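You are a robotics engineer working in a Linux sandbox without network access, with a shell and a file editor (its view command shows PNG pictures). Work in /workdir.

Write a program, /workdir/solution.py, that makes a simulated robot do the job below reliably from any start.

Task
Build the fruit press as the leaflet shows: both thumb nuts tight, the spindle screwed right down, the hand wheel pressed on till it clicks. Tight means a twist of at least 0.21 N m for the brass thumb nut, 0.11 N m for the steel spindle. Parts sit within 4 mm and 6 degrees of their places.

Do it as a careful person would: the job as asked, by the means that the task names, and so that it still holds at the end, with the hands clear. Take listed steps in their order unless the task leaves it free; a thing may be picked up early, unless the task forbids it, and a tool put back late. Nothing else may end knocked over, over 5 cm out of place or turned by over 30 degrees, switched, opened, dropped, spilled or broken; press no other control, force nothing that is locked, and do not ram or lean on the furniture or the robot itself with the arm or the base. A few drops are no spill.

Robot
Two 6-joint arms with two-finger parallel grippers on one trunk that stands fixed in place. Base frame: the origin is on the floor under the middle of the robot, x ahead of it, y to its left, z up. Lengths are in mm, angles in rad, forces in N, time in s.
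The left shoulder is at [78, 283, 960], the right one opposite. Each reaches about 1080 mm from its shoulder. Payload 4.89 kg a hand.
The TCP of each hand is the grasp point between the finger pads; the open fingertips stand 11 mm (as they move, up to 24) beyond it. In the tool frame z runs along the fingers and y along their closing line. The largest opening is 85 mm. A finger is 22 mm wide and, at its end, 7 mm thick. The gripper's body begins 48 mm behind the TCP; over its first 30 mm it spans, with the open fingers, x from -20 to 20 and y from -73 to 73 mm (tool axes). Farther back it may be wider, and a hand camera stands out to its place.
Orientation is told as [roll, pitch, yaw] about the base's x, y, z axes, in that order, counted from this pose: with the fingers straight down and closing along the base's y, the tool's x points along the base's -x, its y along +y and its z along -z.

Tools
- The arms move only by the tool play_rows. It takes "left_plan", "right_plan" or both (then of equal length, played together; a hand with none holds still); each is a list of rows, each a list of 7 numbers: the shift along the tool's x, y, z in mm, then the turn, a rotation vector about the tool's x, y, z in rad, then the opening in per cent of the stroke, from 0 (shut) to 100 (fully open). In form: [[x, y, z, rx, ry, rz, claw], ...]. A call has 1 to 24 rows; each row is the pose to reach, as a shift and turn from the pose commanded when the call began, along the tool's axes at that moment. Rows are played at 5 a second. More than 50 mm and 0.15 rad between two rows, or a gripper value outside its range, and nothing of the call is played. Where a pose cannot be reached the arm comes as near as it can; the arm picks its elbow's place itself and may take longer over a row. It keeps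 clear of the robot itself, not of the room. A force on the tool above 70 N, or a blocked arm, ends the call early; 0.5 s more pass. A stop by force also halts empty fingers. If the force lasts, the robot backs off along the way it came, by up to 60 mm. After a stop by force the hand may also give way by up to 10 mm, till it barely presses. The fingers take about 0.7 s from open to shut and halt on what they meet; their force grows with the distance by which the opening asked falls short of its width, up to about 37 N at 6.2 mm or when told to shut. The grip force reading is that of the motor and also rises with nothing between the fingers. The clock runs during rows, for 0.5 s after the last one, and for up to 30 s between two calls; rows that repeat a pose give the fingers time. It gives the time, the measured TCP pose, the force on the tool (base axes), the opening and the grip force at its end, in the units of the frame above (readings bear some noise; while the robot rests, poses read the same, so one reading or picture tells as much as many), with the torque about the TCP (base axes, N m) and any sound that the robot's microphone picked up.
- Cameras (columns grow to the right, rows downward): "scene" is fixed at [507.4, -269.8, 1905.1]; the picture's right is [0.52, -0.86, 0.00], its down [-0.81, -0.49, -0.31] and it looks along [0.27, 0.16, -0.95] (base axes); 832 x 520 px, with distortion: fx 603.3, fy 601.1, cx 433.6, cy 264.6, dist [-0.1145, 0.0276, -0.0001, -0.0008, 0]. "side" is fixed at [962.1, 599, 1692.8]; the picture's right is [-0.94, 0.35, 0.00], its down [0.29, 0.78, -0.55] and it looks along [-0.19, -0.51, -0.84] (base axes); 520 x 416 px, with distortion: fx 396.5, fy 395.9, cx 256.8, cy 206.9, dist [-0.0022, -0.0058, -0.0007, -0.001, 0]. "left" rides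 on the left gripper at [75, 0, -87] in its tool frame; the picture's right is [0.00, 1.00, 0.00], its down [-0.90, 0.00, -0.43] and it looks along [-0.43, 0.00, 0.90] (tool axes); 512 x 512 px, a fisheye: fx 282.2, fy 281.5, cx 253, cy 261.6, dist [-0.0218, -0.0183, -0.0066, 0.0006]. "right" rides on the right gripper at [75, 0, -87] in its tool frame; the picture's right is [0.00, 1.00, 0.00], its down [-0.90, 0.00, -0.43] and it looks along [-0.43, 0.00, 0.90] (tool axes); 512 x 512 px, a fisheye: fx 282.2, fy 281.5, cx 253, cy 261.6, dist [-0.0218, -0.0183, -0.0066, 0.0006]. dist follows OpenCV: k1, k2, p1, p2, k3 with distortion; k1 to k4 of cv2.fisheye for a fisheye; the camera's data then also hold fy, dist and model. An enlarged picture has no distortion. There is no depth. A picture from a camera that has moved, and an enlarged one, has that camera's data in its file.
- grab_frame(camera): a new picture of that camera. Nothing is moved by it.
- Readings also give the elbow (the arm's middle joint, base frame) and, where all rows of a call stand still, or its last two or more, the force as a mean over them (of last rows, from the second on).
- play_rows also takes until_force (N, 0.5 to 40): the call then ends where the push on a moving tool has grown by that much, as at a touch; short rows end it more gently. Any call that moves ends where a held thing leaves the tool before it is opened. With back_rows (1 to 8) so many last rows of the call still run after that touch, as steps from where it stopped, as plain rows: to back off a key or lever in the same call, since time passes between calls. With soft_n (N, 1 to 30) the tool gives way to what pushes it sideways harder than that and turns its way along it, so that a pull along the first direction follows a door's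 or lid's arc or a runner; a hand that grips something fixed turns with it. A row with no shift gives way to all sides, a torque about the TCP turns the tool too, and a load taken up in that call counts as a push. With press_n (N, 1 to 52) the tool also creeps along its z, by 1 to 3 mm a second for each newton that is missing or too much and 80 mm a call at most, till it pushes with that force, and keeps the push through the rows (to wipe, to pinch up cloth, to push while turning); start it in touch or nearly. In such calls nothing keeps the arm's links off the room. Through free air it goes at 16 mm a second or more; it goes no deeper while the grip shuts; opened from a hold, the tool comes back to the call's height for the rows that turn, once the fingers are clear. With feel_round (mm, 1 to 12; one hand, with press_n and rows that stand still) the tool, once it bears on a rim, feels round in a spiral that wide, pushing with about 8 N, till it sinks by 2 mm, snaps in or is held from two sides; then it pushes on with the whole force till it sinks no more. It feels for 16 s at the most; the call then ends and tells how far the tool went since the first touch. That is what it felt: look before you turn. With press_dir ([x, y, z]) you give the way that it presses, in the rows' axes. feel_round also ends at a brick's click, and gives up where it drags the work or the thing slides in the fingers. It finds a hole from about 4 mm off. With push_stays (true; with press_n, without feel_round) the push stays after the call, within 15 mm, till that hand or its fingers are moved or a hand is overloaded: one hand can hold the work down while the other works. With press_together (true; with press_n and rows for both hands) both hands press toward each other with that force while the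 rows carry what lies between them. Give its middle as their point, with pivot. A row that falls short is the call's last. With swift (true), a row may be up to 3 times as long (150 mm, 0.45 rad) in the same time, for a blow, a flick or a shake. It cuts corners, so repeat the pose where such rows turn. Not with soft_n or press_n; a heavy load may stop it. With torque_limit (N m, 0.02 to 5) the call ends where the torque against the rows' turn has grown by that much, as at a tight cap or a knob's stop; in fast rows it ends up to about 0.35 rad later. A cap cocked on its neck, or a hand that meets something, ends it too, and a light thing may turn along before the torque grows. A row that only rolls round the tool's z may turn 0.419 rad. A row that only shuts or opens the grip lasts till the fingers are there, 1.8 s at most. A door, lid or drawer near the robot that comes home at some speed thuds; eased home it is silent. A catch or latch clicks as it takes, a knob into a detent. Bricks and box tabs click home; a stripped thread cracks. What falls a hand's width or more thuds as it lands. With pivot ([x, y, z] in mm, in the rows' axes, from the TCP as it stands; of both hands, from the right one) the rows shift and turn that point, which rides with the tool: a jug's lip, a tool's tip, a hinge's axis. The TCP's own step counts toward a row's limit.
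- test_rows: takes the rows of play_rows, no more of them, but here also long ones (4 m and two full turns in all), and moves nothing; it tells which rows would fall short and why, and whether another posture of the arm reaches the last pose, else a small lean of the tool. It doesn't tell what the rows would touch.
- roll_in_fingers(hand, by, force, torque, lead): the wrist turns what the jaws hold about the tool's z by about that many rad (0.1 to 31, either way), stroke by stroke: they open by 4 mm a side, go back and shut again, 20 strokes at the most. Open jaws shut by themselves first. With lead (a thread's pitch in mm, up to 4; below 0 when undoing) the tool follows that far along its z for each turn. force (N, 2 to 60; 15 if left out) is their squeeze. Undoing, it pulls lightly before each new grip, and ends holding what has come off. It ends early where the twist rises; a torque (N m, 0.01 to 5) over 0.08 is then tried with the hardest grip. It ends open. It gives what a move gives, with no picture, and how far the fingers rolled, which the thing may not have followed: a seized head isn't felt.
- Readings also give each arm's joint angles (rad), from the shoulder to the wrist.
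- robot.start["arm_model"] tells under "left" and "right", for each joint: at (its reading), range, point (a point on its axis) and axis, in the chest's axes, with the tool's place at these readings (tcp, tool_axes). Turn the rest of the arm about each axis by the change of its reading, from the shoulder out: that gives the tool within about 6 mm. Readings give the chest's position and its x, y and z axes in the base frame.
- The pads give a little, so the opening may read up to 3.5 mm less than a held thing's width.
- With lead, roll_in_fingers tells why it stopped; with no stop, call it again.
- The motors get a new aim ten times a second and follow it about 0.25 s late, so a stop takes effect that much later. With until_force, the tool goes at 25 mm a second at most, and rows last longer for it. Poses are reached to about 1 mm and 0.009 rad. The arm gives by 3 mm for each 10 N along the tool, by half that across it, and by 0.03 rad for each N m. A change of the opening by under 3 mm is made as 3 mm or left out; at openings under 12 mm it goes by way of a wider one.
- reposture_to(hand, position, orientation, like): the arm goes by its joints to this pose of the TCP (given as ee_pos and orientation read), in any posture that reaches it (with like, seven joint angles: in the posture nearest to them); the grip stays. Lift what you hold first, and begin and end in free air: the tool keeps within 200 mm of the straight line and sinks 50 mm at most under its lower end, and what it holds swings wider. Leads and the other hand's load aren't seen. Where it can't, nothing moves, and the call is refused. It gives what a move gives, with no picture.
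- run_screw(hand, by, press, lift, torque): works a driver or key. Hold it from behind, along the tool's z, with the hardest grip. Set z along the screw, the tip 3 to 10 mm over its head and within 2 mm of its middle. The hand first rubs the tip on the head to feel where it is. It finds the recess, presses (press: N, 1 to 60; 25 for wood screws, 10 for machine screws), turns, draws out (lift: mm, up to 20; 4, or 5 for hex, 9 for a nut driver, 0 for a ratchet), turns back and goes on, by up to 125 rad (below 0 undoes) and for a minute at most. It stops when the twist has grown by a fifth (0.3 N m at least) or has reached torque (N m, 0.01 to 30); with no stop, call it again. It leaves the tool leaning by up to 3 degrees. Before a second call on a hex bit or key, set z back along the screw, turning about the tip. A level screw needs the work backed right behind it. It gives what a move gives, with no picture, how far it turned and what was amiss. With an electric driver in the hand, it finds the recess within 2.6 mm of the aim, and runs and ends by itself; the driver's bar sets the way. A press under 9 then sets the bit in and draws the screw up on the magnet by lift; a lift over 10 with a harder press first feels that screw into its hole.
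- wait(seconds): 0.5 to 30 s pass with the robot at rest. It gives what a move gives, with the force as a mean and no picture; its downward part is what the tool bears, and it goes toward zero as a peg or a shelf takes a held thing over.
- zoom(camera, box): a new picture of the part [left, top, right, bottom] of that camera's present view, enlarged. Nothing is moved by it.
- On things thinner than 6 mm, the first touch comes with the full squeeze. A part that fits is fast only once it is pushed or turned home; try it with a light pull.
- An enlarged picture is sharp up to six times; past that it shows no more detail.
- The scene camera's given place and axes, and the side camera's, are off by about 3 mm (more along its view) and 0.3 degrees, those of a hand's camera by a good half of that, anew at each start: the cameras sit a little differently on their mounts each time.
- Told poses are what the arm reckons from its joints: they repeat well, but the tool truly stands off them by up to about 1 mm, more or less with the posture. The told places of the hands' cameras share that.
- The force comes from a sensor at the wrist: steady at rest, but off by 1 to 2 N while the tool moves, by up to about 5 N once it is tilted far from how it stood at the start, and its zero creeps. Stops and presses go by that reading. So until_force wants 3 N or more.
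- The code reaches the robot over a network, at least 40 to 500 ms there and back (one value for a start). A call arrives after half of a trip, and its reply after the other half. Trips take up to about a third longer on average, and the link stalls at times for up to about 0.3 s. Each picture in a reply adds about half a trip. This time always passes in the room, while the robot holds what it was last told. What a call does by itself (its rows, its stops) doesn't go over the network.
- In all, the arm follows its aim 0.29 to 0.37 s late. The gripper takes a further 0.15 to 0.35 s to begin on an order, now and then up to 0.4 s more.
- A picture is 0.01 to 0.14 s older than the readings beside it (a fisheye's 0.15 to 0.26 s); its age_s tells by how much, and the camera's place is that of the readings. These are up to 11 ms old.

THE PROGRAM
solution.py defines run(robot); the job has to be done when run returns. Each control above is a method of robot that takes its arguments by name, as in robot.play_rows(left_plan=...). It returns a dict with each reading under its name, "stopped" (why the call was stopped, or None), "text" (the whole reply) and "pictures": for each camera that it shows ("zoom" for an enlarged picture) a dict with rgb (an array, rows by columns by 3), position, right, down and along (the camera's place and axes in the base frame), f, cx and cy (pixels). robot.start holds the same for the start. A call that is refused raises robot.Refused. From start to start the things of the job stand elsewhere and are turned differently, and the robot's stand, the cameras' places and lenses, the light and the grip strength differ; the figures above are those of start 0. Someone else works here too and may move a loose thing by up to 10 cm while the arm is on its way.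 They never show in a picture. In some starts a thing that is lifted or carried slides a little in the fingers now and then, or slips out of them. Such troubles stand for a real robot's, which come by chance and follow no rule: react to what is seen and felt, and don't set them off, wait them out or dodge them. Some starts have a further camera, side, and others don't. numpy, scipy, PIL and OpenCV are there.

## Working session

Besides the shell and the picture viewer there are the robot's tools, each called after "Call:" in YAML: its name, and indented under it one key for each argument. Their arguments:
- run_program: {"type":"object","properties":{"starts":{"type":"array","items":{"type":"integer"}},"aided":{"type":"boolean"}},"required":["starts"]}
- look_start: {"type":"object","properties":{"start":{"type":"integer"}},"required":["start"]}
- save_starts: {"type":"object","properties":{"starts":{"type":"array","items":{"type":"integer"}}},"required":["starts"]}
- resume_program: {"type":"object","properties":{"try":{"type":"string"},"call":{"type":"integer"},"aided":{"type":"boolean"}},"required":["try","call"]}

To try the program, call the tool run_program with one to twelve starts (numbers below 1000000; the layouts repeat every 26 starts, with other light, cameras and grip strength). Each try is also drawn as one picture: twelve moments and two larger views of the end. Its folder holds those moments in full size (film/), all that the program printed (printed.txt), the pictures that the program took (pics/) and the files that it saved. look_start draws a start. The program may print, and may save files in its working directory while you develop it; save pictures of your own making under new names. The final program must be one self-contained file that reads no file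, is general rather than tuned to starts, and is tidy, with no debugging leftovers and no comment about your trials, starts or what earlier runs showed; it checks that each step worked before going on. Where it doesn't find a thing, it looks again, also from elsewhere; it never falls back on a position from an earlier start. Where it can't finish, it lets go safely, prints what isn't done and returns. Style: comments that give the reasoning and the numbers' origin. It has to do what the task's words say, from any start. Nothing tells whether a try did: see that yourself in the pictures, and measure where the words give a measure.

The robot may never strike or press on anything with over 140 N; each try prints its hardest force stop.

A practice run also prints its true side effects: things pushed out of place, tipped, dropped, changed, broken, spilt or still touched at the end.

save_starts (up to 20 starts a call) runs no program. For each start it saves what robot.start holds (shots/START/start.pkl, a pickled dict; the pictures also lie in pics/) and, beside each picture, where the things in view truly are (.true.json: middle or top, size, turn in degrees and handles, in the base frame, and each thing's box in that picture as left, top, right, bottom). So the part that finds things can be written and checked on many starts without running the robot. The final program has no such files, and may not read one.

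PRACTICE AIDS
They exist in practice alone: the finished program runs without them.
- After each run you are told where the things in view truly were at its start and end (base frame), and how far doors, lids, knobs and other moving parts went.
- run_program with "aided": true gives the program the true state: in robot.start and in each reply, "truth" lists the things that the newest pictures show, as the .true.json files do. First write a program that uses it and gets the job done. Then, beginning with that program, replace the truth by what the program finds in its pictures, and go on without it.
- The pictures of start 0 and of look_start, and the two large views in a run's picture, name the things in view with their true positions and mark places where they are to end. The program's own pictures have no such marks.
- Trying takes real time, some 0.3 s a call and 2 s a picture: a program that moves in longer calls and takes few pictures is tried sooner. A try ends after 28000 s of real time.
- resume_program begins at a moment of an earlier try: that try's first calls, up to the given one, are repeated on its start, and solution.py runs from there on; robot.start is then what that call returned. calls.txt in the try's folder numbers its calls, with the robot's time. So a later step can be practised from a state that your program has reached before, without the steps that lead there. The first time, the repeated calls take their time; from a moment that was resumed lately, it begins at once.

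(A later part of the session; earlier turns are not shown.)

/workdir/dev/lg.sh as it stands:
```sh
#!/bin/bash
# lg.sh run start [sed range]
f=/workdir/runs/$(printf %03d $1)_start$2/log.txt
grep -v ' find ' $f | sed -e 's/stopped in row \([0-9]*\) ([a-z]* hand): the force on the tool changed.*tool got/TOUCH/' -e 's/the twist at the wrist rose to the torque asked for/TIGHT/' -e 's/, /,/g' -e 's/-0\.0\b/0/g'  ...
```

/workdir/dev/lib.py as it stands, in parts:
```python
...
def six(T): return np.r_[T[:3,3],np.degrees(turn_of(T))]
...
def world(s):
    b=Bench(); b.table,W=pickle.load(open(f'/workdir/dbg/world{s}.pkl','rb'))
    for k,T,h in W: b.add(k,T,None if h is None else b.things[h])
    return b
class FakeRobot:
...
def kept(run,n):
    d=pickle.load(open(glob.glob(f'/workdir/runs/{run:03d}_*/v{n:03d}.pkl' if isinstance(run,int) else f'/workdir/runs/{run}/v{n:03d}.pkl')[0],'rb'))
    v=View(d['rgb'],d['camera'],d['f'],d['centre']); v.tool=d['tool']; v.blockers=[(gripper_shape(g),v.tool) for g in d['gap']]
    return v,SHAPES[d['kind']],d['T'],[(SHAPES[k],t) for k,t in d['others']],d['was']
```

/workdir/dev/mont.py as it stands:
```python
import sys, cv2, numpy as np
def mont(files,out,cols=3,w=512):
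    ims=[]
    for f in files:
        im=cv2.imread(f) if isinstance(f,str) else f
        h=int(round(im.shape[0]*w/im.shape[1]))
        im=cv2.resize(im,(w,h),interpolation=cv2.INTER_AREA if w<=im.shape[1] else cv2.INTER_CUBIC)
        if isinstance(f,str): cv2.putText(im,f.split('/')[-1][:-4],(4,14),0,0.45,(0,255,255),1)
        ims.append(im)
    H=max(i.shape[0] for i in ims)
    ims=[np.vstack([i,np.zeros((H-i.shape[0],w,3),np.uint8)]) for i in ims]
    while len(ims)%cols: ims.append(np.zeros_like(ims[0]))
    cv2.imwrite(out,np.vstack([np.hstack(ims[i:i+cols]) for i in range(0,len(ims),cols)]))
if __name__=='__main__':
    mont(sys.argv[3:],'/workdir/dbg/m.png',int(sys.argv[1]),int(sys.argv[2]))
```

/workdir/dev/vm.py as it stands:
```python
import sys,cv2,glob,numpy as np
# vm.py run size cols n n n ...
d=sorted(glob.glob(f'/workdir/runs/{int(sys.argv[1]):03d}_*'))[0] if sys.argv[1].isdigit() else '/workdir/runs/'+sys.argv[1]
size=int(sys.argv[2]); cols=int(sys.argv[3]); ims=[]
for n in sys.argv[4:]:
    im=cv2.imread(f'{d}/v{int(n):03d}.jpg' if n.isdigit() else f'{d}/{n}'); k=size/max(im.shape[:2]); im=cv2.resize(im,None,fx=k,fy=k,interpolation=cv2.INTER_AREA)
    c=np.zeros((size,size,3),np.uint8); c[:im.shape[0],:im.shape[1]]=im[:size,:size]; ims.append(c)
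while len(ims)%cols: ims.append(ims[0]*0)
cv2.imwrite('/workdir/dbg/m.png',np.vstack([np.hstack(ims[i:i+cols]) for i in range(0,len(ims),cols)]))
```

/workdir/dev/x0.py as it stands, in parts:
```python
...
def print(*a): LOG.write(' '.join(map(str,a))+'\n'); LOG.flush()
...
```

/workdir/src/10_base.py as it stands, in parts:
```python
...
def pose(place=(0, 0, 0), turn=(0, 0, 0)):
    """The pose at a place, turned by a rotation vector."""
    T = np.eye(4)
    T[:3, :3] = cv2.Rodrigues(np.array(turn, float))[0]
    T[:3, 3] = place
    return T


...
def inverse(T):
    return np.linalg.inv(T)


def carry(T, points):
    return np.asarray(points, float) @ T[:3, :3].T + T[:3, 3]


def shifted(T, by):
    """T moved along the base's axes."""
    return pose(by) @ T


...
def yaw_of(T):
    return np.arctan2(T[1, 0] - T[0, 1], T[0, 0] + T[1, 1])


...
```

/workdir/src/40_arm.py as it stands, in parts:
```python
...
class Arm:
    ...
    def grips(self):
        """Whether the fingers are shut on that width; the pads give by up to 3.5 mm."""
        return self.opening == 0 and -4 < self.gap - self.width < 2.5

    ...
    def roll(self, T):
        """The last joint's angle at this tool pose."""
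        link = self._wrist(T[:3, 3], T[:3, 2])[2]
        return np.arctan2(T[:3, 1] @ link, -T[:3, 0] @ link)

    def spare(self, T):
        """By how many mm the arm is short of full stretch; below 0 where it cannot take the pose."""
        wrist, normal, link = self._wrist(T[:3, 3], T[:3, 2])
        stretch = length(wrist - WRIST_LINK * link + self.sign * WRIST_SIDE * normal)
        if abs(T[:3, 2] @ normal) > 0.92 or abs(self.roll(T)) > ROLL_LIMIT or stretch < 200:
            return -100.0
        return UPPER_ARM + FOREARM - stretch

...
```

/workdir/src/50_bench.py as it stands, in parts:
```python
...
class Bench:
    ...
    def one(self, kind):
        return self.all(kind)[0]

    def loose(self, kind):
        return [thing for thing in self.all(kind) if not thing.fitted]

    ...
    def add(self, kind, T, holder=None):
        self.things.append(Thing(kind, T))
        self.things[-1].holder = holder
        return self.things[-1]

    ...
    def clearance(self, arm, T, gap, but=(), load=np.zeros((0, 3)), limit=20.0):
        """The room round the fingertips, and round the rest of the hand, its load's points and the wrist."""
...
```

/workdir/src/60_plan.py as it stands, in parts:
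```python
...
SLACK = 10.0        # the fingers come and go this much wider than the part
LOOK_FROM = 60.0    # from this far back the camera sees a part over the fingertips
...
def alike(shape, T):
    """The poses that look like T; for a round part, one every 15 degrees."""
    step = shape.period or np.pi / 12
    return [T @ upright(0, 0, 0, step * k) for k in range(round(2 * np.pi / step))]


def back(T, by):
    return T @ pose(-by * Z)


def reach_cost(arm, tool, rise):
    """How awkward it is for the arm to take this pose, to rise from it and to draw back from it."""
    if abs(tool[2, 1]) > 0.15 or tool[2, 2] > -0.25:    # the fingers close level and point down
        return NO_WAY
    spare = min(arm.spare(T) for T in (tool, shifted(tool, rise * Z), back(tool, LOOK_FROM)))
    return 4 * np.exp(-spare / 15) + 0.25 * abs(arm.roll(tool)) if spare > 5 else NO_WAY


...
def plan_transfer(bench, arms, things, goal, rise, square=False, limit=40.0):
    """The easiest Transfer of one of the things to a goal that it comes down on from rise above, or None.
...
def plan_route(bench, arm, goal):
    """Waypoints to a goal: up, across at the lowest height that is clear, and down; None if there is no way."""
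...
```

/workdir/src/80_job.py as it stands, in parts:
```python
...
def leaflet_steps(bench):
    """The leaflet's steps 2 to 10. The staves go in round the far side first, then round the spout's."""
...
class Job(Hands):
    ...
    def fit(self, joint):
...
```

View /workdir/runs/016_start3/film.png

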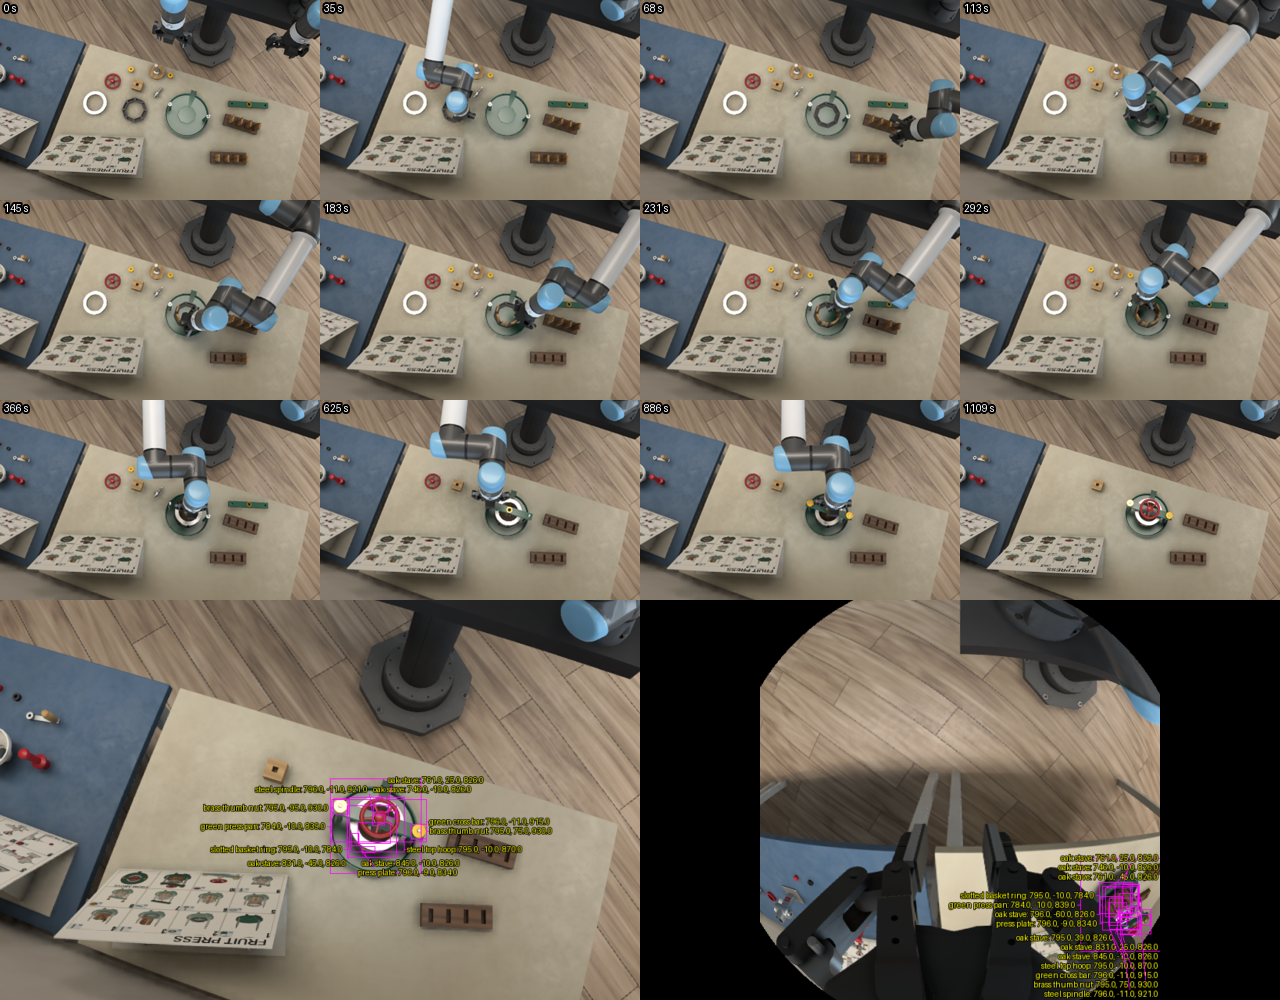

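```bash
cd /workdir && dev/lg.sh 16 4 15,110 | cut -c1-150; cat runs/016_start4/texts.txt | cut -c1-260 | head -30
```

```text
#48 PLAN stave left -0.26 30 2.54
#53 see 8 stave 0.65 [934.6,225.9,748,0,0,-3.4] d [1.5,0.9,0,0,0,-0.1]
#56 gripped 30.10 [0.2,0.3,-0.1]
#60 see 9 stave 0.90 [780.6,-140.6,809,0.2,0.4,-0.3] d [-0.3,0.1,1.1,0.2,0.2,0.4]
#61 see 10 ring 0.53 [784.6,-90.2,776,0,0,88.8] d [3.6,0.3,0,0,0,-0.4]
#63 lowered TOUCH 12.19 [0.2,0.1,-0.7] [-0.12,0.04,0.01] 30.10
#67 see 11 stave 0.86 [783.6,-139.6,807,0.3,0.3,-1.3] d [0,0,0.1,0,0,0]
#68 see 12 ring 0.50 [784.5,-89.7,776,0,0,88.9] d [-0.1,0.5,0,0,0,0]
#70 lowered None 1.82 [0.1,0.4,5] [0,0.18,0] 30.10
#73 see 13 stave 0.95 [784.1,-140.5,781,-0.1,-0.2,-1.2] d [0.6,-0.8,2,-0.1,-0.2,-0.1]
#73 PLAN stave right 0.26 8 4.79
#78 see 14 stave 0.87 [802.2,118,748,0,0,178.4] d [-2.2,-0.2,0,0,0,-0.1]
#81 gripped 7.90 [0.3,-0.4,0.3]
#85 see 15 stave 0.88 [818.3,-126.2,805.7,-0.6,-0.1,-136.4] d [-0.4,0,-1.2,-0.3,0.5,0]
#86 see 16 ring 0.50 [783.1,-91.1,776,0,0,88.5] d [-1.4,-1.4,0,0,0,-0.4]
#88 lowered None -1.18 [-0.2,0,1.7] [0.01,0,0.03] 7.90
#91 see 17 stave 0.95 [816.7,-127.8,778.5,-0.8,-0.1,-136.4] d [-0.8,-0.5,-0.5,-0.3,0.6,0.1]
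#91 PLAN stave left 0.26 8 2.53
#96 see 18 stave 0.89 [933.4,183.4,748,0,0,-3.2] d [3.3,-0.3,0,0,0,0]
#99 gripped 7.90 [-0.6,0.5,0.9]
#103 see 19 stave 0.97 [833.3,-91,809.2,-0.1,0,-91.5] d [0,1.4,2.1,0,0,-0.1]
#104 see 20 ring 0.56 [784.1,-91,776,0,0,88.7] d [1.1,0.1,0,0,0,0.2]
#106 lowered None 1.60 [-0.4,-0.1,4.1] [0.03,0.05,0.03] 7.90
#109 see 21 stave 0.88 [833.7,-91.5,780.8,0.2,0.2,-91.2] d [-0.4,0.6,1.8,0.3,0,0.1]
#109 PLAN stave left 0.26 8 0.84
#111 see 22 stave 0.86 [930.9,141.5,748,0,0,-3.2] d [-0.1,0,0,0,0,0]
#114 gripped 7.90 [0.1,0.2,1.1]
#117 see 23 stave 0.84 [818.5,-55,808.8,-0.3,-0.1,-46.3] d [-1,1,1.6,-0.2,-0.1,-0.1]
#118 see 24 ring 0.54 [783.8,-91.5,776,0,0,88.7] d [-0.3,-0.5,0,0,0,0]
#120 lowered TOUCH 12.87 [0.5,0.6,0.6] [-0.02,0.03,0.02] 7.90
#124 see 25 stave 0.80 [819.6,-56.5,807.4,0.4,0,-46.3] d [-0.1,0,0,0,0,0]
#125 see 26 ring 0.52 [783.7,-91.7,776,0,0,88.8] d [-0.1,-0.2,0,0,0,0.1]
#127 lowered TOUCH 12.04 [0.4,0.3,0] [0,0.01,0.02] 7.90
#130 lowered TOUCH 12.64 [0,0.3,0.2] [0.06,-0.04,0.04] 7.90
#133 lowered TOUCH 12.34 [-0.5,-0.9,0.5] [0.08,0.01,0.04] 7.90
#136 lowered None 1.74 [-0.7,0.9,5] [-0.07,0.12,0] 7.90
#139 see 27 stave 0.91 [820.3,-55.7,780.7,-0.1,0,-46.3] d [0.6,1.4,1.7,-0.1,0,-0.1]
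#139 PLAN stave left 0.79 8 3.80
#141 see 28 stave 0.78 [932.4,99.5,748,0,0,-3.1] d [3.9,-0.1,0,0,0,0.2]
#144 gripped 7.90 [-0.8,0,1.9]
#148 see 29 stave 0.95 [778.6,-41.3,808.2,0.2,2,-1.3] d [-5.6,0.3,1.3,0.1,1.9,0]
#149 see 30 ring 0.65 [784.5,-91.4,776,0,0,88.8] d [0.8,0.3,0,0,0,0]
#151 lowered None 1.57 [-0.2,0.1,7.1] [0.01,0.19,0.04] 7.90
#154 see 31 stave 0.93 [785,-41,780.9,0,-0.1,-1.3] d [-0.5,0.3,1.9,0,-0.1,-0.1]
#154 PLAN stave left 0.00 8 0.98
#156 see 32 stave 0.81 [807,202.3,748,0,0,-1.5] d [-4.5,0.8,0,0,0,0]
#159 gripped 7.90 [0.1,0.6,0.4]
#163 see 33 stave 0.92 [749.3,-55.4,808.8,-0.1,0.2,43.9] d [-0.2,-0.4,1.7,-0.1,-0.2,-0.1]
#164 see 34 ring 0.56 [784.4,-91,776,0,0,88.6] d [0,0.4,0,0,0,-0.2]
#166 lowered None 1.52 [-0.2,1.4,5] [-0.05,0.17,-0.01] 7.90
#169 see 35 stave 0.88 [750.3,-55.1,781.1,-0.3,0.2,43.3] d [0.4,-0.3,2.1,-0.3,0,-0.3]
#169 PLAN stave left 0.00 8 1.02
#171 see 36 stave 0.80 [806,160,748,0,0,-1.5] d [0,-0.3,0,0,0,0.1]
#174 gripped 7.90 [1,1,0.7]
#178 see 37 stave 0.90 [734.1,-87.6,807.8,-0.1,0.2,-91.3] d [-0.1,1.8,0.7,0.3,0.1,-0.1]
#179 see 38 ring 0.63 [784.3,-91,776,0,0,88.3] d [-0.1,0,0,0,0,-0.4]
#181 lowered None 1.08 [-0.6,1.2,4.7] [-0.12,0.03,0.02] 7.90
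#184 see 39 stave 0.80 [734,-91,781.9,-1.1,-0.9,-91.8] d [-0.4,-1.6,2.9,-1.2,0.1,-0.1]
#184 PLAN stave left 0.00 8 2.56
#187 see 40 stave 0.81 [803.4,76.3,748,0,0,-1.5] d [-0.3,0.3,0,0,0,0]
#190 gripped 7.90 [0.4,0.7,0.2]
#191 TROUBLE the left arm has no clear way
#193 see 41 stave 0.93 [933.4,226.2,777,-0.1,0.3,-3.5] d [-1.1,-0.1,0.6,-0.2,0.1,-0.1]
#194 see 42 rack 0.68 [932.1,162.3,740,0,0,176.7] d [0.9,-0.8,0,0,0,0]
#196 lowered TOUCH 13.10 [-0.9,0.4,2.4] [-0.18,0.06,-0.01] 7.90
#200 see 43 stave 0.92 [935,224.7,776,-0.1,0.2,-3.5] d [0,0,0.1,0,-0.1,0]
#201 see 44 rack 0.69 [932.2,160.3,740,0,0,176.7] d [0.1,-2,0,0,0,0]
#203 lowered TOUCH 13.33 [-0.1,0.9,0.5] [-0.05,-0.02,0.01] 7.90
#206 lowered TOUCH 14.13 [-0.1,0.7,0.3] [-0.05,0.01,-0.01] 7.90
#209 lowered TOUCH 13.13 [-0.3,0.6,0.6] [-0.04,0,0] 7.90
#212 lowered None 1.33 [-1.3,1.2,5.4] [-0.17,-0.04,0] 7.90
#215 see 45 stave 0.87 [934.3,224.3,749.9,0,0.2,-3.4] d [-1.5,1.2,1.9,0,0.2,-0.1]
#227 scene pan 0.74 [782.2,-91.2,740,0,0,-92.2]
#227 scene rack 0.92 [929.9,161.6,740,0,0,176.6]
#227 scene rack 0.94 [803.6,138.6,740,0,0,-1.6]
#227 scene hoop 0.87 [916.6,-591.9,740,0,0,0]
#227 scene bar 0.76 [722,217,740,0,0,87.3]
#227 scene wheel 0.91 [718.8,-575,740,0,0,0]
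#227 scene plate 0.69 [762.7,-261.3,740,0,0,0]
#227 scene block 0.88 [773.3,-412.6,740,0,0,5.2]
#227 scene nut 0.75 [679,-249.5,740,0,0,0]
#227 scene nut 0.73 [690.3,-351.6,740,0,0,0]
#227 lost []
#227 PLAN stave left 0.26 8 2.73
#230 see 56 stave 0.87 [936,224.6,748,0,0,-3.4] d [0.2,1.4,0,0,0,-0.1]
#233 gripped 7.90 [0.3,0.1,0.6]
#237 see 57 stave 0.88 [746.2,-124.1,808.9,-0.2,0.1,-46.9] d [-0.9,0.8,1.5,-0.1,0,-0.2]
#238 see 58 ring 0.54 [784.8,-90.7,776,0,0,88.3] d [0.5,0.2,0,0,0,0]
#240 lowered TOUCH 11.76 [-0.7,0.7,-0.2] [-0.08,-0.07,0.02] 7.90
#244 see 59 stave 0.83 [747.6,-125.6,806.9,-0.4,0.2,-46.4] d [-0.1,-0.1,0,0,0.1,0]
#245 see 60 ring 0.54 [784.6,-90.9,776,0,0,88.3] d [-0.2,-0.1,0,0,0,0]
#247 lowered TOUCH 12.33 [0.4,-0.3,0.6] [-0.01,0.16,0] 7.90
#250 lowered TOUCH 11.83 [0.1,0.9,-0.2] [-0.08,0.07,0] 7.90
#253 lowered TOUCH 12.43 [-0.6,0.2,0.9] [0.03,-0.02,0.03] 7.90
#256 lowered None 1.53 [-1.9,-0.6,5.1] [-0.07,0.11,0.01] 7.90
#259 see 61 stave 0.86 [746.8,-126.1,780.7,-1.2,0.4,-47.1] d [-1.4,-1,1.7,-1,0.9,-0.4]
#25 play_rows {'until_force': 5} clock: 58.9 | stopped in row 9 (left hand): the force on the tool changed by as much as was asked; the commanded pose now lies on the row's line, as far along as the tool got
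#63 play_rows {'until_force': 8} clock: 156.4 | stopped in row 7 (left hand): the force on the tool changed by as much as was asked; the commanded pose now lies on the row's line, as far along as the tool got
#120 play_rows {'until_force': 8} clock: 284.7 | stopped in row 7 (left hand): the force on the tool changed by as much as was asked; the commanded pose now lies on the row's line, as far along as the tool got
#127 play_rows {'until_force': 8} clock: 294.6 | stopped in row 7 (left hand): the force on the tool changed by as much as was asked; the commanded pose now lies on the row's line, as far along as the tool got
#130 play_rows {'until_force': 8} clock: 299.7 | stopped in row 5 (left hand): the force on the tool changed by as much as was asked; the commanded pose now lies on the row's line, as far along as the tool got
#133 play_rows {'until_force': 8} clock: 304.7 | stopped in row 5 (left hand): the force on the tool changed by as much as was asked; the commanded pose now lies on the row's line, as far along as the tool got
#196 play_rows {'until_force': 8} clock: 440.3 | stopped in row 6 (left hand): the force on the tool changed by as much as was asked; the commanded pose now lies on the row's line, as far along as the tool got
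#203 play_rows {'until_force': 8} clock: 450.2 | stopped in row 7 (left hand): the force on the tool changed by as much as was asked; the commanded pose now lies on the row's line, as far along as the tool got
#206 play_rows {'until_force': 8} clock: 455.3 | stopped in row 5 (left hand): the force on the tool changed by as much as was asked; the commanded pose now lies on the row's line, as far along as the tool got
#209 play_rows {'until_force': 8} clock: 460.5 | stopped in row 5 (left hand): the force on the tool changed by as much as was asked; the commanded pose now lies on the row's line, as far along as the tool got
#240 play_rows {'until_force': 8} clock: 517.9 | stopped in row 7 (left hand): the force on the tool changed by as much as was asked; the commanded pose now lies on the row's line, as far along as the tool got
#247 play_rows {'until_force': 8} clock: 527.9 | stopped in row 7 (left hand): the force on the tool changed by as much as was asked; the commanded pose now lies on the row's line, as far along as the tool got
#250 play_rows {'until_force': 8} clock: 532.9 | stopped in row 5 (left hand): the force on the tool changed by as much as was asked; the commanded pose now lies on the row's line, as far along as the tool got
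#253 play_rows {'until_force': 8} clock: 537.9 | stopped in row 5 (left hand): the force on the tool changed by as much as was asked; the commanded pose now lies on the row's line, as far along as the tool got
#323 roll_in_fingers {'hand': 'right', 'by': 19, 'torque': 0.28, 'lead': 1.5} clock: 756.0 | fingers rolled: 18.5 | strokes: 7
#328 roll_in_fingers {'hand': 'right', 'by': 19, 'torque': 0.28, 'lead': 1.5} clock: 830.5 | fingers rolled: 18.5 | strokes: 7
#333 roll_in_fingers {'hand': 'right', 'by': 19, 'torque': 0.28, 'lead': 1.5} clock: 856.0 | fingers rolled: 0.925 | strokes: 2 | stopped: the twist at the wrist rose to the torque asked for
#351 roll_in_fingers {'hand': 'right', 'by': 19, 'torque': 0.28, 'lead': 1.5} clock: 952.6 | fingers rolled: 18.5 | strokes: 7
#356 roll_in_fingers {'hand': 'right', 'by': 19, 'torque': 0.28, 'lead': 1.5} clock: 1028.1 | fingers rolled: 18.5 | strokes: 7
#361 roll_in_fingers {'hand': 'right', 'by': 19, 'torque': 0.28, 'lead': 1.5} clock: 1052.5 | fingers rolled: 1.449 | strokes: 3 | stopped: the twist at the wrist rose to the torque asked for
#379 play_rows {'until_force': 8} clock: 1090.8 | stopped in row 20 (right hand): the force on the tool changed by as much as was asked; the commanded pose now lies on the row's line, as far along as the tool got
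#380 roll_in_fingers {'hand': 'right', 'by': 19, 'torque': 0.16, 'lead': 3.0} clock: 1156.0 | fingers rolled: 18.326 | strokes: 7
#385 roll_in_fingers {'hand': 'right', 'by': 19, 'torque': 0.16, 'lead': 3.0} clock: 1229.5 | fingers rolled: 18.326 | strokes: 7
#390 roll_in_fingers {'hand': 'right', 'by': 19, 'torque': 0.16, 'lead': 3.0} clock: 1253.1 | fingers rolled: 0.681 | strokes: 2 | stopped: the twist at the wrist rose to the torque asked for
#415 play_rows {} clock: 1291.9 | stopped in row 6 (right hand): the held thing left the tool; the commanded pose is now the measured one
```

```bash
cd /workdir && cat dev/lib.py; cat dev/t13.py; sed -n 1,40p dev/x3.py; python3 - <<'E'
import json,glob
f=sorted(glob.glob('shots/0/pics/*scene*.true.json'))[0]
d=json.load(open(f)); print(type(d)); print(json.dumps(d)[:900])
E
```

```text
import glob, sys, pickle, time, json
import numpy as np, cv2
np.set_printoptions(suppress=True,precision=2,linewidth=200)
for f in sorted(glob.glob('/workdir/src/*.py')): exec(compile(open(f).read(),f,'exec'))
sys.path.insert(0,'/workdir/dev')
from mont import mont
def vz(z,mount=None):
    v=View(z['rgb'],camera_pose(z),z['f'],(z['cx'],z['cy'])); v.tool=v.camera@inverse(CAMERA)
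    if mount is not None: v.camera=v.tool@mount
    return v
def overlay(v,items,k=1.0,txt=None):
    im=cv2.resize(np.uint8(np.clip(v.rgb[:,:,::-1],0,255)),None,fx=k,fy=k,interpolation=cv2.INTER_CUBIC)
    for j,it in enumerate(items):
        P=it if isinstance(it,np.ndarray) else v.visible(*it)[0]
        for u in v.project(P):
            if np.abs(u).max()<9000: cv2.circle(im,tuple(np.int32(((u+.5)*k-.5)*16)),13,[(0,255,255),(255,0,255),(255,255,0),(0,0,255)][j%4],-1,cv2.LINE_AA,4)
    if txt: cv2.putText(im,txt,(4,18),0,0.6,(0,0,0),3); cv2.putText(im,txt,(4,18),0,0.6,(255,255,255),1)
    return im
def six(T): return np.r_[T[:3,3],np.degrees(turn_of(T))]
def hv(d):
    v=View(d['rgb'],d['camera'],d['f'],d['centre']); v.tool=d['tool']; v.blockers=[(gripper_shape(d['gap']),v.tool)]; return v
def scene(s):
    f=glob.glob(f'/workdir/runs/*_start{s}/scene.pkl')
    if f:
        D=pickle.load(open(f[0],'rb')); return View(D['rgb'],D['camera'],D['f'],D['centre'],np.float32(D['known']))
    return stitch(pickle.load(open(f'/workdir/runs/008_start{s}/data.pkl','rb'))['tiles'])
def note(*a): pass
def keep(*a,**k): pass
def world(s):
    b=Bench(); b.table,W=pickle.load(open(f'/workdir/dbg/world{s}.pkl','rb'))
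    for k,T,h in W: b.add(k,T,None if h is None else b.things[h])
    return b
class FakeRobot:
    def __init__(self,s): self.start=pickle.load(open(f'/workdir/shots/{s}/start.pkl','rb'))
def kept(run,n):
    d=pickle.load(open(glob.glob(f'/workdir/runs/{run:03d}_*/v{n:03d}.pkl' if isinstance(run,int) else f'/workdir/runs/{run}/v{n:03d}.pkl')[0],'rb'))
    v=View(d['rgb'],d['camera'],d['f'],d['centre']); v.tool=d['tool']; v.blockers=[(gripper_shape(g),v.tool) for g in d['gap']]
    return v,SHAPES[d['kind']],d['T'],[(SHAPES[k],t) for k,t in d['others']],d['was']
exec(open('/workdir/dev/lib.py').read())
def slot(k): return upright(0,0,0,k*np.pi/4)@pose((SLOT_R,0,FLOOR+SLOT_FLOOR),Z*np.pi/2)
STEPS=[('ring',pose(FLOOR*Z),25,False)]+[('stave',slot(k),25,False) for k in range(8)]+[('hoop',pose((FLOOR+SLOT_FLOOR+STAVE_H-12)*Z),25,False),('plate',pose(BOSS*Z),110,False),('bar',pose(SHOULDER*Z),45,False),('nut',pose((85,0,SHOULDER+BAR_H)),30,True),('nut',pose((-85,0,SHOULDER+BAR_H)),30,True),('spindle',pose((SHOULDER+BUSH_H-COLLAR_LOW)*Z),48,True),('wheel',pose((SHOULDER+BUSH_H-COLLAR_LOW+COLLAR_TOP)*Z),25,True)]
for s in map(int,sys.argv[1:]):
    b=world(s); r=FakeRobot(s); arms=[Arm(r,x) for x in ('left','right')]
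    pan=b.one('pan'); out=[]; t0=time.time()
    for kind,local,rise,sq in STEPS:
        best=None; t1=time.time()
        ths=sorted([t for t in b.all(kind) if not t.fitted],key=lambda t:-t.T[0,3]); th=ths[0]
        tr=plan_transfer(b,arms,ths,pan.T@local,rise,sq)
        if tr: best=tr.thing,tr
        if best: th,tr=best; out.append(f'{kind[:3]}:{tr.arm.side[0]}{int(round(np.degrees(tr.grip.lean)))}w{tr.grip.width}c{tr.cost:.0f}t{time.time()-t1:.0f}')
        else: out.append(kind[:3]+f':NONE t{time.time()-t1:.0f}')
        th.T=pan.T@local; th.fitted=True; th.holder=pan
    print(s,' '.join(out),'%.0fs'%(time.time()-t0),flush=True)
def resume(robot,path,s):
    st=_pickle.load(open(f'/workdir/shots/{s}/start.pkl','rb'))
    print([k for k in robot.start if not k.startswith(('left','right'))])
    robot.start={**robot.start,'arm_model':st['arm_model'],'pictures':st['pictures']}
    h=Hands(robot); b=h.bench
    b.table,W=_pickle.load(open(path,'rb'))
    for k,T,ho,f in W: b.add(k,T).fitted=f
    for t,w in zip(b.things,W): t.holder=None if w[2] is None else b.things[w[2]]
    return h
def run(robot):
    robot=_Spy(robot); _CALLS[0]=224
    h=resume(robot,'/workdir/runs/013_start0/bench224.pkl',0); b=h.bench; pan=b.one('pan')
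    for a in h.arms:
        a.set_gap(86); note('cal',a.calibrate(),inverse(CAMERA)@a.mount)
    def done(plan):
        plan.thing.fitted=True; plan.thing.holder=pan; a=plan.arm
        a.free_move(back(a.aim,LOOK_FROM),mm=12); save_bench(b,'bench%d.pkl'%_CALLS[0])
    def twist(plan,lim):
        a=plan.arm; a.free_move(plan.thing.T@plan.grip.pose,mm=4); a.set_gap(0,2); t0=a.torque
        for k in range(4):
            st=a.move(a.aim@pose(turn=0.04*Z),rad=0.015,torque_limit=lim); note('twist',st,a.torque-t0,a.measured)
            if st: break
        a.set_gap(44,2)
    for side in (1,-1):
        plan=plan_transfer(b,h.arms,[t for t in b.all('nut') if not t.fitted],pan.T@pose((85*side,0,STUD_TOP-8)),40,True)
        h.take(plan); a=plan.arm
        goal=h.bring(plan,40,pan,45)
        h.lower(a,goal,14)
        h.screw(plan,pan.T@pose((85*side,0,SHOULDER+BAR_H)),1.5,0.3)
        twist(plan,0.3)
        done(plan)
    bar=b.one('bar')
    plan=plan_transfer(b,h.arms,b.all('spindle'),bar.T@pose((BUSH_H-10)*Z),36,True)
    h.take(plan); a=plan.arm
    goal=h.bring(plan,36,bar,45)
    h.lower(a,goal,16)
    h.screw(plan,bar.T@pose((BUSH_H-COLLAR_LOW)*Z),3,0.17)
    twist(plan,0.17)
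    done(plan)
    plan=plan_transfer(b,h.arms,b.all('wheel'),b.one('spindle').T@pose(COLLAR_TOP*Z),36,True)
<class 'dict'>
{"time_s": 0.0, "things": [{"name": "green press pan", "centre": [779.0, -44.0, 839.0], "size": [208.0, 230.0, 199.0], "yaw": -86.0, "tilt": 0, "foot_top_z": [740.0, 939.0], "box": [359, 221, 465, 332]}, {"name": "slotted basket ring", "centre": [850.0, -259.0, 748.0], "size": [118.0, 118.0, 16.0], "yaw": -68.0, "tilt": 0, "foot_top_z": [740.0, 756.0], "box": [490, 274, 553, 336]}, {"name": "oak stave", "centre": [735.0, 236.0, 795.0], "size": [30.0, 8.0, 95.0], "yaw": 4.0, "tilt": 0, "foot_top_z": [748.0, 843.0], "box": [267, 207, 288, 238]}, {"name": "oak stave", "centre": [738.0, 194.0, 795.0], "size": [30.0, 8.0, 95.0], "yaw": 4.0, "tilt": 0, "foot_top_z": [748.0, 843.0], "box": [286, 216, 306, 246]}, {"name": "oak stave", "centre": [741.0, 152.0, 795.0], "size": [30.0, 8.0, 95.0], "yaw": 4.0, "tilt": 0, "foot_top_z": [748.0, 843.0], "box": [304, 226, 323, 255]}, {"name": "oak stave"
```

```bash
cd /workdir && cat >> dev/lib.py <<'E'
def loadjob(run,s,call):
    d=pickle.load(open(f'/workdir/runs/{run:03d}_start{s}/bench{call}.pkl','rb'))
    job=Job(FakeRobot(s)); b=job.bench; b.table=d['table']
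    for k,T,h,r in d['things']: b.add(k,T).rough=r
    for t,w in zip(b.things,d['things']): t.holder=None if w[2] is None else b.things[w[2]]
    for a,m in zip(job.arms,d['mounts']): a.mount=m; a.aim=a.parking
    return job,d
E
cat > dev/t18.py <<'E'
exec(open('/workdir/dev/lib.py').read())
job,d=loadjob(16,4,184); b=job.bench; pan=b.one('pan')
steps=leaflet_steps(b)[-d['left']:]; joint=steps[0]
things=sorted(b.loose('stave'),key=lambda t:-t.T[0,3])
plan=plan_transfer(b,job.arms,things,pan.T@joint.place,joint.rise); arm=plan.arm; th=plan.thing
print(plan.cost,six(plan.start),six(plan.goal),six(plan.grip.pose))
arm.aim=shifted(plan.start@plan.grip.pose,24*Z); arm.held=th; arm.hold=inverse(plan.grip.pose); arm.opening=0; arm.reply=dict(arm.reply); arm.reply[arm.side+'_finger_gap']=7.9
goal=shifted(plan.goal,28*Z)@plan.grip.pose
print(plan_route(b,arm,goal) is None, arm.roll(arm.aim),arm.roll(goal))
load=carry(arm.hold,th.shape.skin)
for up in range(0,160,10):
    print(up,np.round(b.clearance(arm,shifted(arm.aim,up*Z),7.9,(th,),load,12),1),np.round(b.clearance(arm,shifted(goal,up*Z),7.9,(th,),load,12),1),round(arm.spare(shifted(arm.aim,up*Z))),round(arm.spare(shifted(goal,up*Z))))
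E
python3 dev/t18.py
```

```text
2.5647414122634515 [803.72  75.99 748.     0.     0.    -1.53] [ 747.94 -125.25  779.      0.      0.    -46.72] [ -0.     0.    92.58   0.   180.     0.  ]
True -0.25081098905749877 0.29053494923796425
0 [12 12] [8.2 6.9] 93 27
10 [12 12] [11.   6.9] 90 25
20 [12 12] [12.   6.9] 88 22
30 [12 12] [12.   6.9] 86 20
40 [12 12] [12.   6.9] 83 17
50 [12 12] [12.   6.9] 81 14
60 [12 12] [12.   6.9] 78 11
70 [12 12] [12.   6.9] 75 8
80 [12 12] [12 12] 72 5
90 [12 12] [12 12] 69 2
100 [12 12] [12 12] 66 -1
110 [12 12] [12 12] 63 -5
120 [12 12] [12 12] 59 -9
130 [12 12] [12 12] 56 -12
140 [12 12] [12 12] 52 -16
150 [12 12] [12 12] 48 -20
```

```bash
cd /workdir && cat > dev/t19.py <<'E'
exec(open('/workdir/dev/lib.py').read())
s=int(sys.argv[1]); k=int(sys.argv[2])
job=Job(FakeRobot(s)); b=job.bench=world(s); pan=b.one('pan'); steps=leaflet_steps(b)
print(six(pan.T))
for j in steps[:k+1]:
    th=sorted(b.loose(j.kind),key=lambda t:-t.T[0,3])[0]; th.T=pan.T@j.place; th.holder=pan
j=steps[k+1]; th=b.loose('stave')[0]; goal=pan.T@j.place
for g in grips('stave',False):
    for arm in job.arms:
        for v in alike(th.shape,goal):
            tool=v@g.pose; rc=reach_cost(arm,tool,j.rise)
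            checks=[(back(tool,by),g.width+SLACK) for by in (0,15,35,LOOK_FROM)]+[(shifted(tool,up*Z),g.width) for up in (14,28)]
            c=np.array([b.clearance(arm,T,gap,(th,),limit=12.) for T,gap in checks]).min(0)
            if c.min()>-2: print(arm.side,g.width,round(np.degrees(g.lean)),g.pose[:3,3].round(),round(np.degrees(yaw_of(v))),'reach %.1f'%rc,'spare %.0f'%arm.spare(tool),'roll %.1f'%arm.roll(tool),c.round(1))
E
python3 dev/t19.py 5 4 | head -60
```

```text
[707.42 -15.16 740.     0.     0.    92.09]
left 8 -30 [-14.   0.  95.] 2 reach 0.6 spare 204 roll 2.6 [-0.5 -0.3]
left 8 -30 [-14.   0.  95.] -178 reach 1000.0 spare -23 roll -0.4 [5.3 4.1]
right 8 -30 [-14.   0.  95.] 2 reach 0.7 spare 291 roll -2.8 [-0.5 -0.3]
right 8 -30 [-14.   0.  95.] -178 reach 1000.0 spare 31 roll 0.2 [5.3 4.1]
left 8 -30 [14.  0. 95.] 2 reach 1000.0 spare -23 roll -0.4 [5.3 4.1]
left 8 -30 [14.  0. 95.] -178 reach 0.6 spare 204 roll 2.6 [-0.5 -0.3]
right 8 -30 [14.  0. 95.] 2 reach 1000.0 spare 31 roll 0.2 [5.3 4.1]
right 8 -30 [14.  0. 95.] -178 reach 0.7 spare 291 roll -2.8 [-0.5 -0.3]
left 8 30 [-14.   0.  95.] 2 reach 0.1 spare 204 roll -0.6 [-0.5 -0.3]
left 8 30 [-14.   0.  95.] -178 reach 1000.0 spare -23 roll 2.7 [5.3 4.1]
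right 8 30 [-14.   0.  95.] 2 reach 0.1 spare 291 roll 0.3 [-0.5 -0.3]
right 8 30 [-14.   0.  95.] -178 reach 1000.0 spare 31 roll -2.9 [5.3 4.1]
left 8 30 [14. -0. 95.] 2 reach 1000.0 spare -23 roll 2.7 [5.3 4.1]
left 8 30 [14. -0. 95.] -178 reach 0.1 spare 204 roll -0.6 [-0.5 -0.3]
right 8 30 [14. -0. 95.] 2 reach 1000.0 spare 31 roll -2.9 [5.3 4.1]
right 8 30 [14. -0. 95.] -178 reach 0.1 spare 291 roll 0.3 [-0.5 -0.3]
left 8 -45 [11.  0. 93.] 2 reach 1000.0 spare -73 roll -0.3 [5.3 6.3]
left 8 -45 [11.  0. 93.] -178 reach 0.7 spare 229 roll 2.6 [-1.  -1.4]
right 8 -45 [11.  0. 93.] 2 reach 1000.0 spare -23 roll 0.2 [5.3 6.3]
right 8 -45 [11.  0. 93.] -178 reach 0.7 spare 321 roll -2.9 [-1.  -1.4]
left 8 45 [-11.   0.  93.] 2 reach 0.1 spare 229 roll -0.5 [-1.  -1.4]
left 8 45 [-11.   0.  93.] -178 reach 1000.0 spare -73 roll 2.8 [5.3 6.3]
right 8 45 [-11.   0.  93.] 2 reach 0.1 spare 321 roll 0.3 [-1.  -1.4]
right 8 45 [-11.   0.  93.] -178 reach 1000.0 spare -100 roll -3.0 [5.3 6.3]
left 8 -45 [ 4.  0. 93.] 2 reach 1000.0 spare -67 roll -0.3 [2.2 0.1]
left 8 -45 [ 4.  0. 93.] -178 reach 0.7 spare 224 roll 2.6 [ 2.  -0.5]
right 8 -45 [ 4.  0. 93.] 2 reach 1000.0 spare -17 roll 0.2 [2.2 0.1]
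right 8 -45 [ 4.  0. 93.] -178 reach 0.7 spare 315 roll -2.9 [ 2.  -0.5]
left 8 -45 [-18.   0.  93.] -178 reach 1000.0 spare -79 roll -0.3 [ 5.3 12. ]
right 8 -45 [-18.   0.  93.] -178 reach 1000.0 spare -30 roll 0.2 [ 5.3 12. ]
left 8 -45 [18.  0. 93.] 2 reach 1000.0 spare -79 roll -0.3 [ 5.3 12. ]
right 8 -45 [18.  0. 93.] 2 reach 1000.0 spare -30 roll 0.2 [ 5.3 12. ]
left 8 -45 [-4.  0. 93.] 2 reach 0.7 spare 224 roll 2.6 [ 2.  -0.5]
left 8 -45 [-4.  0. 93.] -178 reach 1000.0 spare -67 roll -0.3 [2.2 0.1]
right 8 -45 [-4.  0. 93.] 2 reach 0.7 spare 315 roll -2.9 [ 2.  -0.5]
right 8 -45 [-4.  0. 93.] -178 reach 1000.0 spare -17 roll 0.2 [2.2 0.1]
left 8 45 [-18.   0.  93.] -178 reach 1000.0 spare -79 roll 2.8 [ 5.3 12. ]
right 8 45 [-18.   0.  93.] -178 reach 1000.0 spare -100 roll -3.0 [ 5.3 12. ]
left 8 45 [ 4. -0. 93.] 2 reach 1000.0 spare -67 roll 2.8 [2.2 0.1]
left 8 45 [ 4. -0. 93.] -178 reach 0.1 spare 224 roll -0.5 [ 2.  -0.5]
right 8 45 [ 4. -0. 93.] 2 reach 1000.0 spare -100 roll -3.0 [2.2 0.1]
right 8 45 [ 4. -0. 93.] -178 reach 0.1 spare 315 roll 0.3 [ 2.  -0.5]
left 8 45 [-4.  0. 93.] 2 reach 0.1 spare 224 roll -0.5 [ 2.  -0.5]
left 8 45 [-4.  0. 93.] -178 reach 1000.0 spare -67 roll 2.8 [2.2 0.1]
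right 8 45 [-4.  0. 93.] 2 reach 0.1 spare 315 roll 0.3 [ 2.  -0.5]
right 8 45 [-4.  0. 93.] -178 reach 1000.0 spare -100 roll -3.0 [2.2 0.1]
left 8 45 [18. -0. 93.] 2 reach 1000.0 spare -79 roll 2.8 [ 5.3 12. ]
right 8 45 [18. -0. 93.] 2 reach 1000.0 spare -100 roll -3.0 [ 5.3 12. ]
left 8 -60 [14.  0. 90.] 2 reach 1000.0 spare -123 roll -0.2 [ 5.3 11.8]
right 8 -60 [14.  0. 90.] 2 reach 1000.0 spare -76 roll 0.1 [ 5.3 11.8]
left 8 60 [-14.   0.  90.] -178 reach 1000.0 spare -123 roll 2.9 [ 5.3 11.8]
right 8 60 [-14.   0.  90.] -178 reach 1000.0 spare -100 roll -3.0 [ 5.3 11.8]
left 8 -60 [ 7.  0. 90.] 2 reach 1000.0 spare -117 roll -0.2 [2.7 7.1]
right 8 -60 [ 7.  0. 90.] 2 reach 1000.0 spare -69 roll 0.1 [2.7 7.1]
left 8 -60 [-21.   0.  90.] -178 reach 1000.0 spare -129 roll -0.2 [ 5.3 12. ]
right 8 -60 [-21.   0.  90.] -178 reach 1000.0 spare -83 roll 0.1 [ 5.3 12. ]
left 8 -60 [21.  0. 90.] 2 reach 1000.0 spare -129 roll -0.2 [ 5.3 12. ]
right 8 -60 [21.  0. 90.] 2 reach 1000.0 spare -83 roll 0.1 [ 5.3 12. ]
left 8 -60 [-7.  0. 90.] -178 reach 1000.0 spare -117 roll -0.2 [2.7 7.1]
```

```bash
cd /workdir && cat > dev/t20.py <<'E'
exec(open('/workdir/dev/lib.py').read())
import re
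for s in map(int,sys.argv[2:]):
    run=f'{int(sys.argv[1]):03d}_start{s}'; arm=None
    for l in open(f'/workdir/runs/{run}/log.txt'):
        w=l.split()
        if w[1]=='PLAN': arm=' '.join(w[2:6])
        if w[1]=='lowered' and 'stave' in arm: print('      ',re.sub(r'stopped in row.*tool got','TOUCH',l.strip())[:50])
        if w[1]=='see' and w[3]=='ring' and arm and 'stave' in arm:
            v,sh,T,others,was=kept(run,int(w[2]))
            T1,q1=fit(v,sh,T,[2,2,0,0,0,0.02],pose(T[:3,3]),others)
            T2,q2=fit(v,sh,T,[3,3,3,0,0,0.02],pose(T[:3,3]+16*Z),others)
            print(s,w[2],arm,six(T1)[[0,1,5]],'%.2f'%q1,six(T2)[[0,1,2,5]],'%.2f'%q2)
E
python3 dev/t20.py 16 4 3 | cut -c1-130
```

```text
4 10 stave left -0.26 30 [784.61 -90.19  88.83] 0.53 [784.37 -91.15 777.36  88.67] 0.59
       #63 lowered TOUCH 12.19 [0.2, 0.1, -0.7] [-0.12, 0
4 12 stave left -0.26 30 [784.5  -89.71  88.86] 0.50 [784.26 -90.74 777.51  88.69] 0.54
       #70 lowered None 1.82 [0.1, 0.4, 5.0] [0.0, 0.18, 
4 16 stave right 0.26 8 [783.07 -91.12  88.48] 0.50 [782.83 -90.37 774.5   88.64] 0.64
       #88 lowered None -1.18 [-0.2, 0.0, 1.7] [0.01, 0.0
4 20 stave left 0.26 8 [784.14 -91.    88.73] 0.55 [784.39 -90.59 777.23  88.66] 0.73
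       #106 lowered None 1.60 [-0.4, -0.1, 4.1] [0.03, 0.
4 24 stave left 0.26 8 [783.78 -91.57  88.61] 0.54 [783.91 -90.87 777.47  88.65] 0.72
       #120 lowered TOUCH 12.87 [0.5, 0.6, 0.6] [-0.02, 0
4 26 stave left 0.26 8 [783.66 -91.69  88.75] 0.52 [783.79 -91.02 777.61  88.69] 0.76
       #127 lowered TOUCH 12.04 [0.4, 0.3, 0.0] [0.0, 0.0
       #130 lowered TOUCH 12.64 [0.0, 0.3, 0.2] [0.06, -0
       #133 lowered TOUCH 12.34 [-0.5, -0.9, 0.5] [0.08, 
       #136 lowered None 1.74 [-0.7, 0.9, 5.0] [-0.07, 0.
4 30 stave left 0.79 8 [784.45 -91.4   88.83] 0.65 [783.66 -90.91 777.22  88.78] 0.72
       #151 lowered None 1.57 [-0.2, 0.1, 7.1] [0.01, 0.1
4 34 stave left 0.00 8 [784.42 -90.97  88.64] 0.56 [784.13 -91.01 777.69  88.61] 0.82
       #166 lowered None 1.52 [-0.2, 1.4, 5.0] [-0.05, 0.
4 38 stave left 0.00 8 [784.35 -90.97  88.27] 0.63 [784.28 -90.75 777.21  88.3 ] 0.84
       #181 lowered None 1.08 [-0.6, 1.2, 4.7] [-0.12, 0.
       #196 lowered TOUCH 13.10 [-0.9, 0.4, 2.4] [-0.18, 
       #203 lowered TOUCH 13.33 [-0.1, 0.9, 0.5] [-0.05, 
       #206 lowered TOUCH 14.13 [-0.1, 0.7, 0.3] [-0.05, 
       #209 lowered TOUCH 13.13 [-0.3, 0.6, 0.6] [-0.04, 
       #212 lowered None 1.33 [-1.3, 1.2, 5.4] [-0.17, -0
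4 58 stave left 0.26 8 [784.83 -90.74  88.28] 0.53 [784.38 -90.67 777.57  88.28] 0.80
       #240 lowered TOUCH 11.76 [-0.7, 0.7, -0.2] [-0.08,
4 60 stave left 0.26 8 [784.63 -90.87  88.27] 0.54 [784.22 -90.79 777.47  88.29] 0.82
       #247 lowered TOUCH 12.33 [0.4, -0.3, 0.6] [-0.01, 
       #250 lowered TOUCH 11.83 [0.1, 0.9, -0.2] [-0.08, 
       #253 lowered TOUCH 12.43 [-0.6, 0.2, 0.9] [0.03, -
       #256 lowered None 1.53 [-1.9, -0.6, 5.1] [-0.07, 0
3 8 stave left -0.26 30 [794.42 -10.26  90.54] 0.63 [794.49 -10.58 776.63  90.54] 0.67
       #44 lowered None 1.17 [-1.0, 0.5, 5.1] [0.02, 0.04
3 12 stave left 0.26 8 [794.52 -10.07  90.51] 0.60 [794.58 -10.45 776.6   90.55] 0.64
       #60 lowered None 0.45 [-0.1, -0.4, 4.0] [0.09, 0.1
3 16 stave left 0.26 8 [794.84 -10.36  90.6 ] 0.74 [794.98 -10.19 776.48  90.58] 0.75
       #75 lowered None 0.49 [0.3, 0.2, 3.6] [0.02, 0.12,
3 20 stave left 0.26 8 [794.59 -10.46  90.57] 0.76 [794.59 -10.24 776.47  90.57] 0.77
       #91 lowered None 0.51 [0.1, 0.5, 3.6] [0.01, 0.1, 
3 24 stave left 0.79 8 [794.87 -10.85  90.66] 0.64 [794.62 -10.7  776.39  90.59] 0.65
       #107 lowered None 0.48 [-0.6, -1.1, 5.0] [0.16, 0.
3 28 stave left 0.00 8 [794.94 -10.55  90.56] 0.80 [794.84 -10.56 776.38  90.55] 0.83
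       #122 lowered None 0.62 [-0.3, 0.5, 3.0] [0.01, 0.0
3 32 stave left 0.00 8 [794.89 -10.42  90.57] 0.70 [794.82 -10.22 776.89  90.54] 0.77
       #137 lowered None 0.50 [-1.5, 0.2, 5.3] [0.02, -0.
3 36 stave left 0.00 8 [795.29 -10.72  90.37] 0.79 [795.11 -10.71 776.65  90.37] 0.85
       #153 lowered None 0.47 [-1.5, 0.2, 4.7] [0.04, -0.
```

```bash
cd /workdir && python3 dev/vm.py 016_start4 500 3 57 59 60 23 25 26
```

```text
(no output)
```

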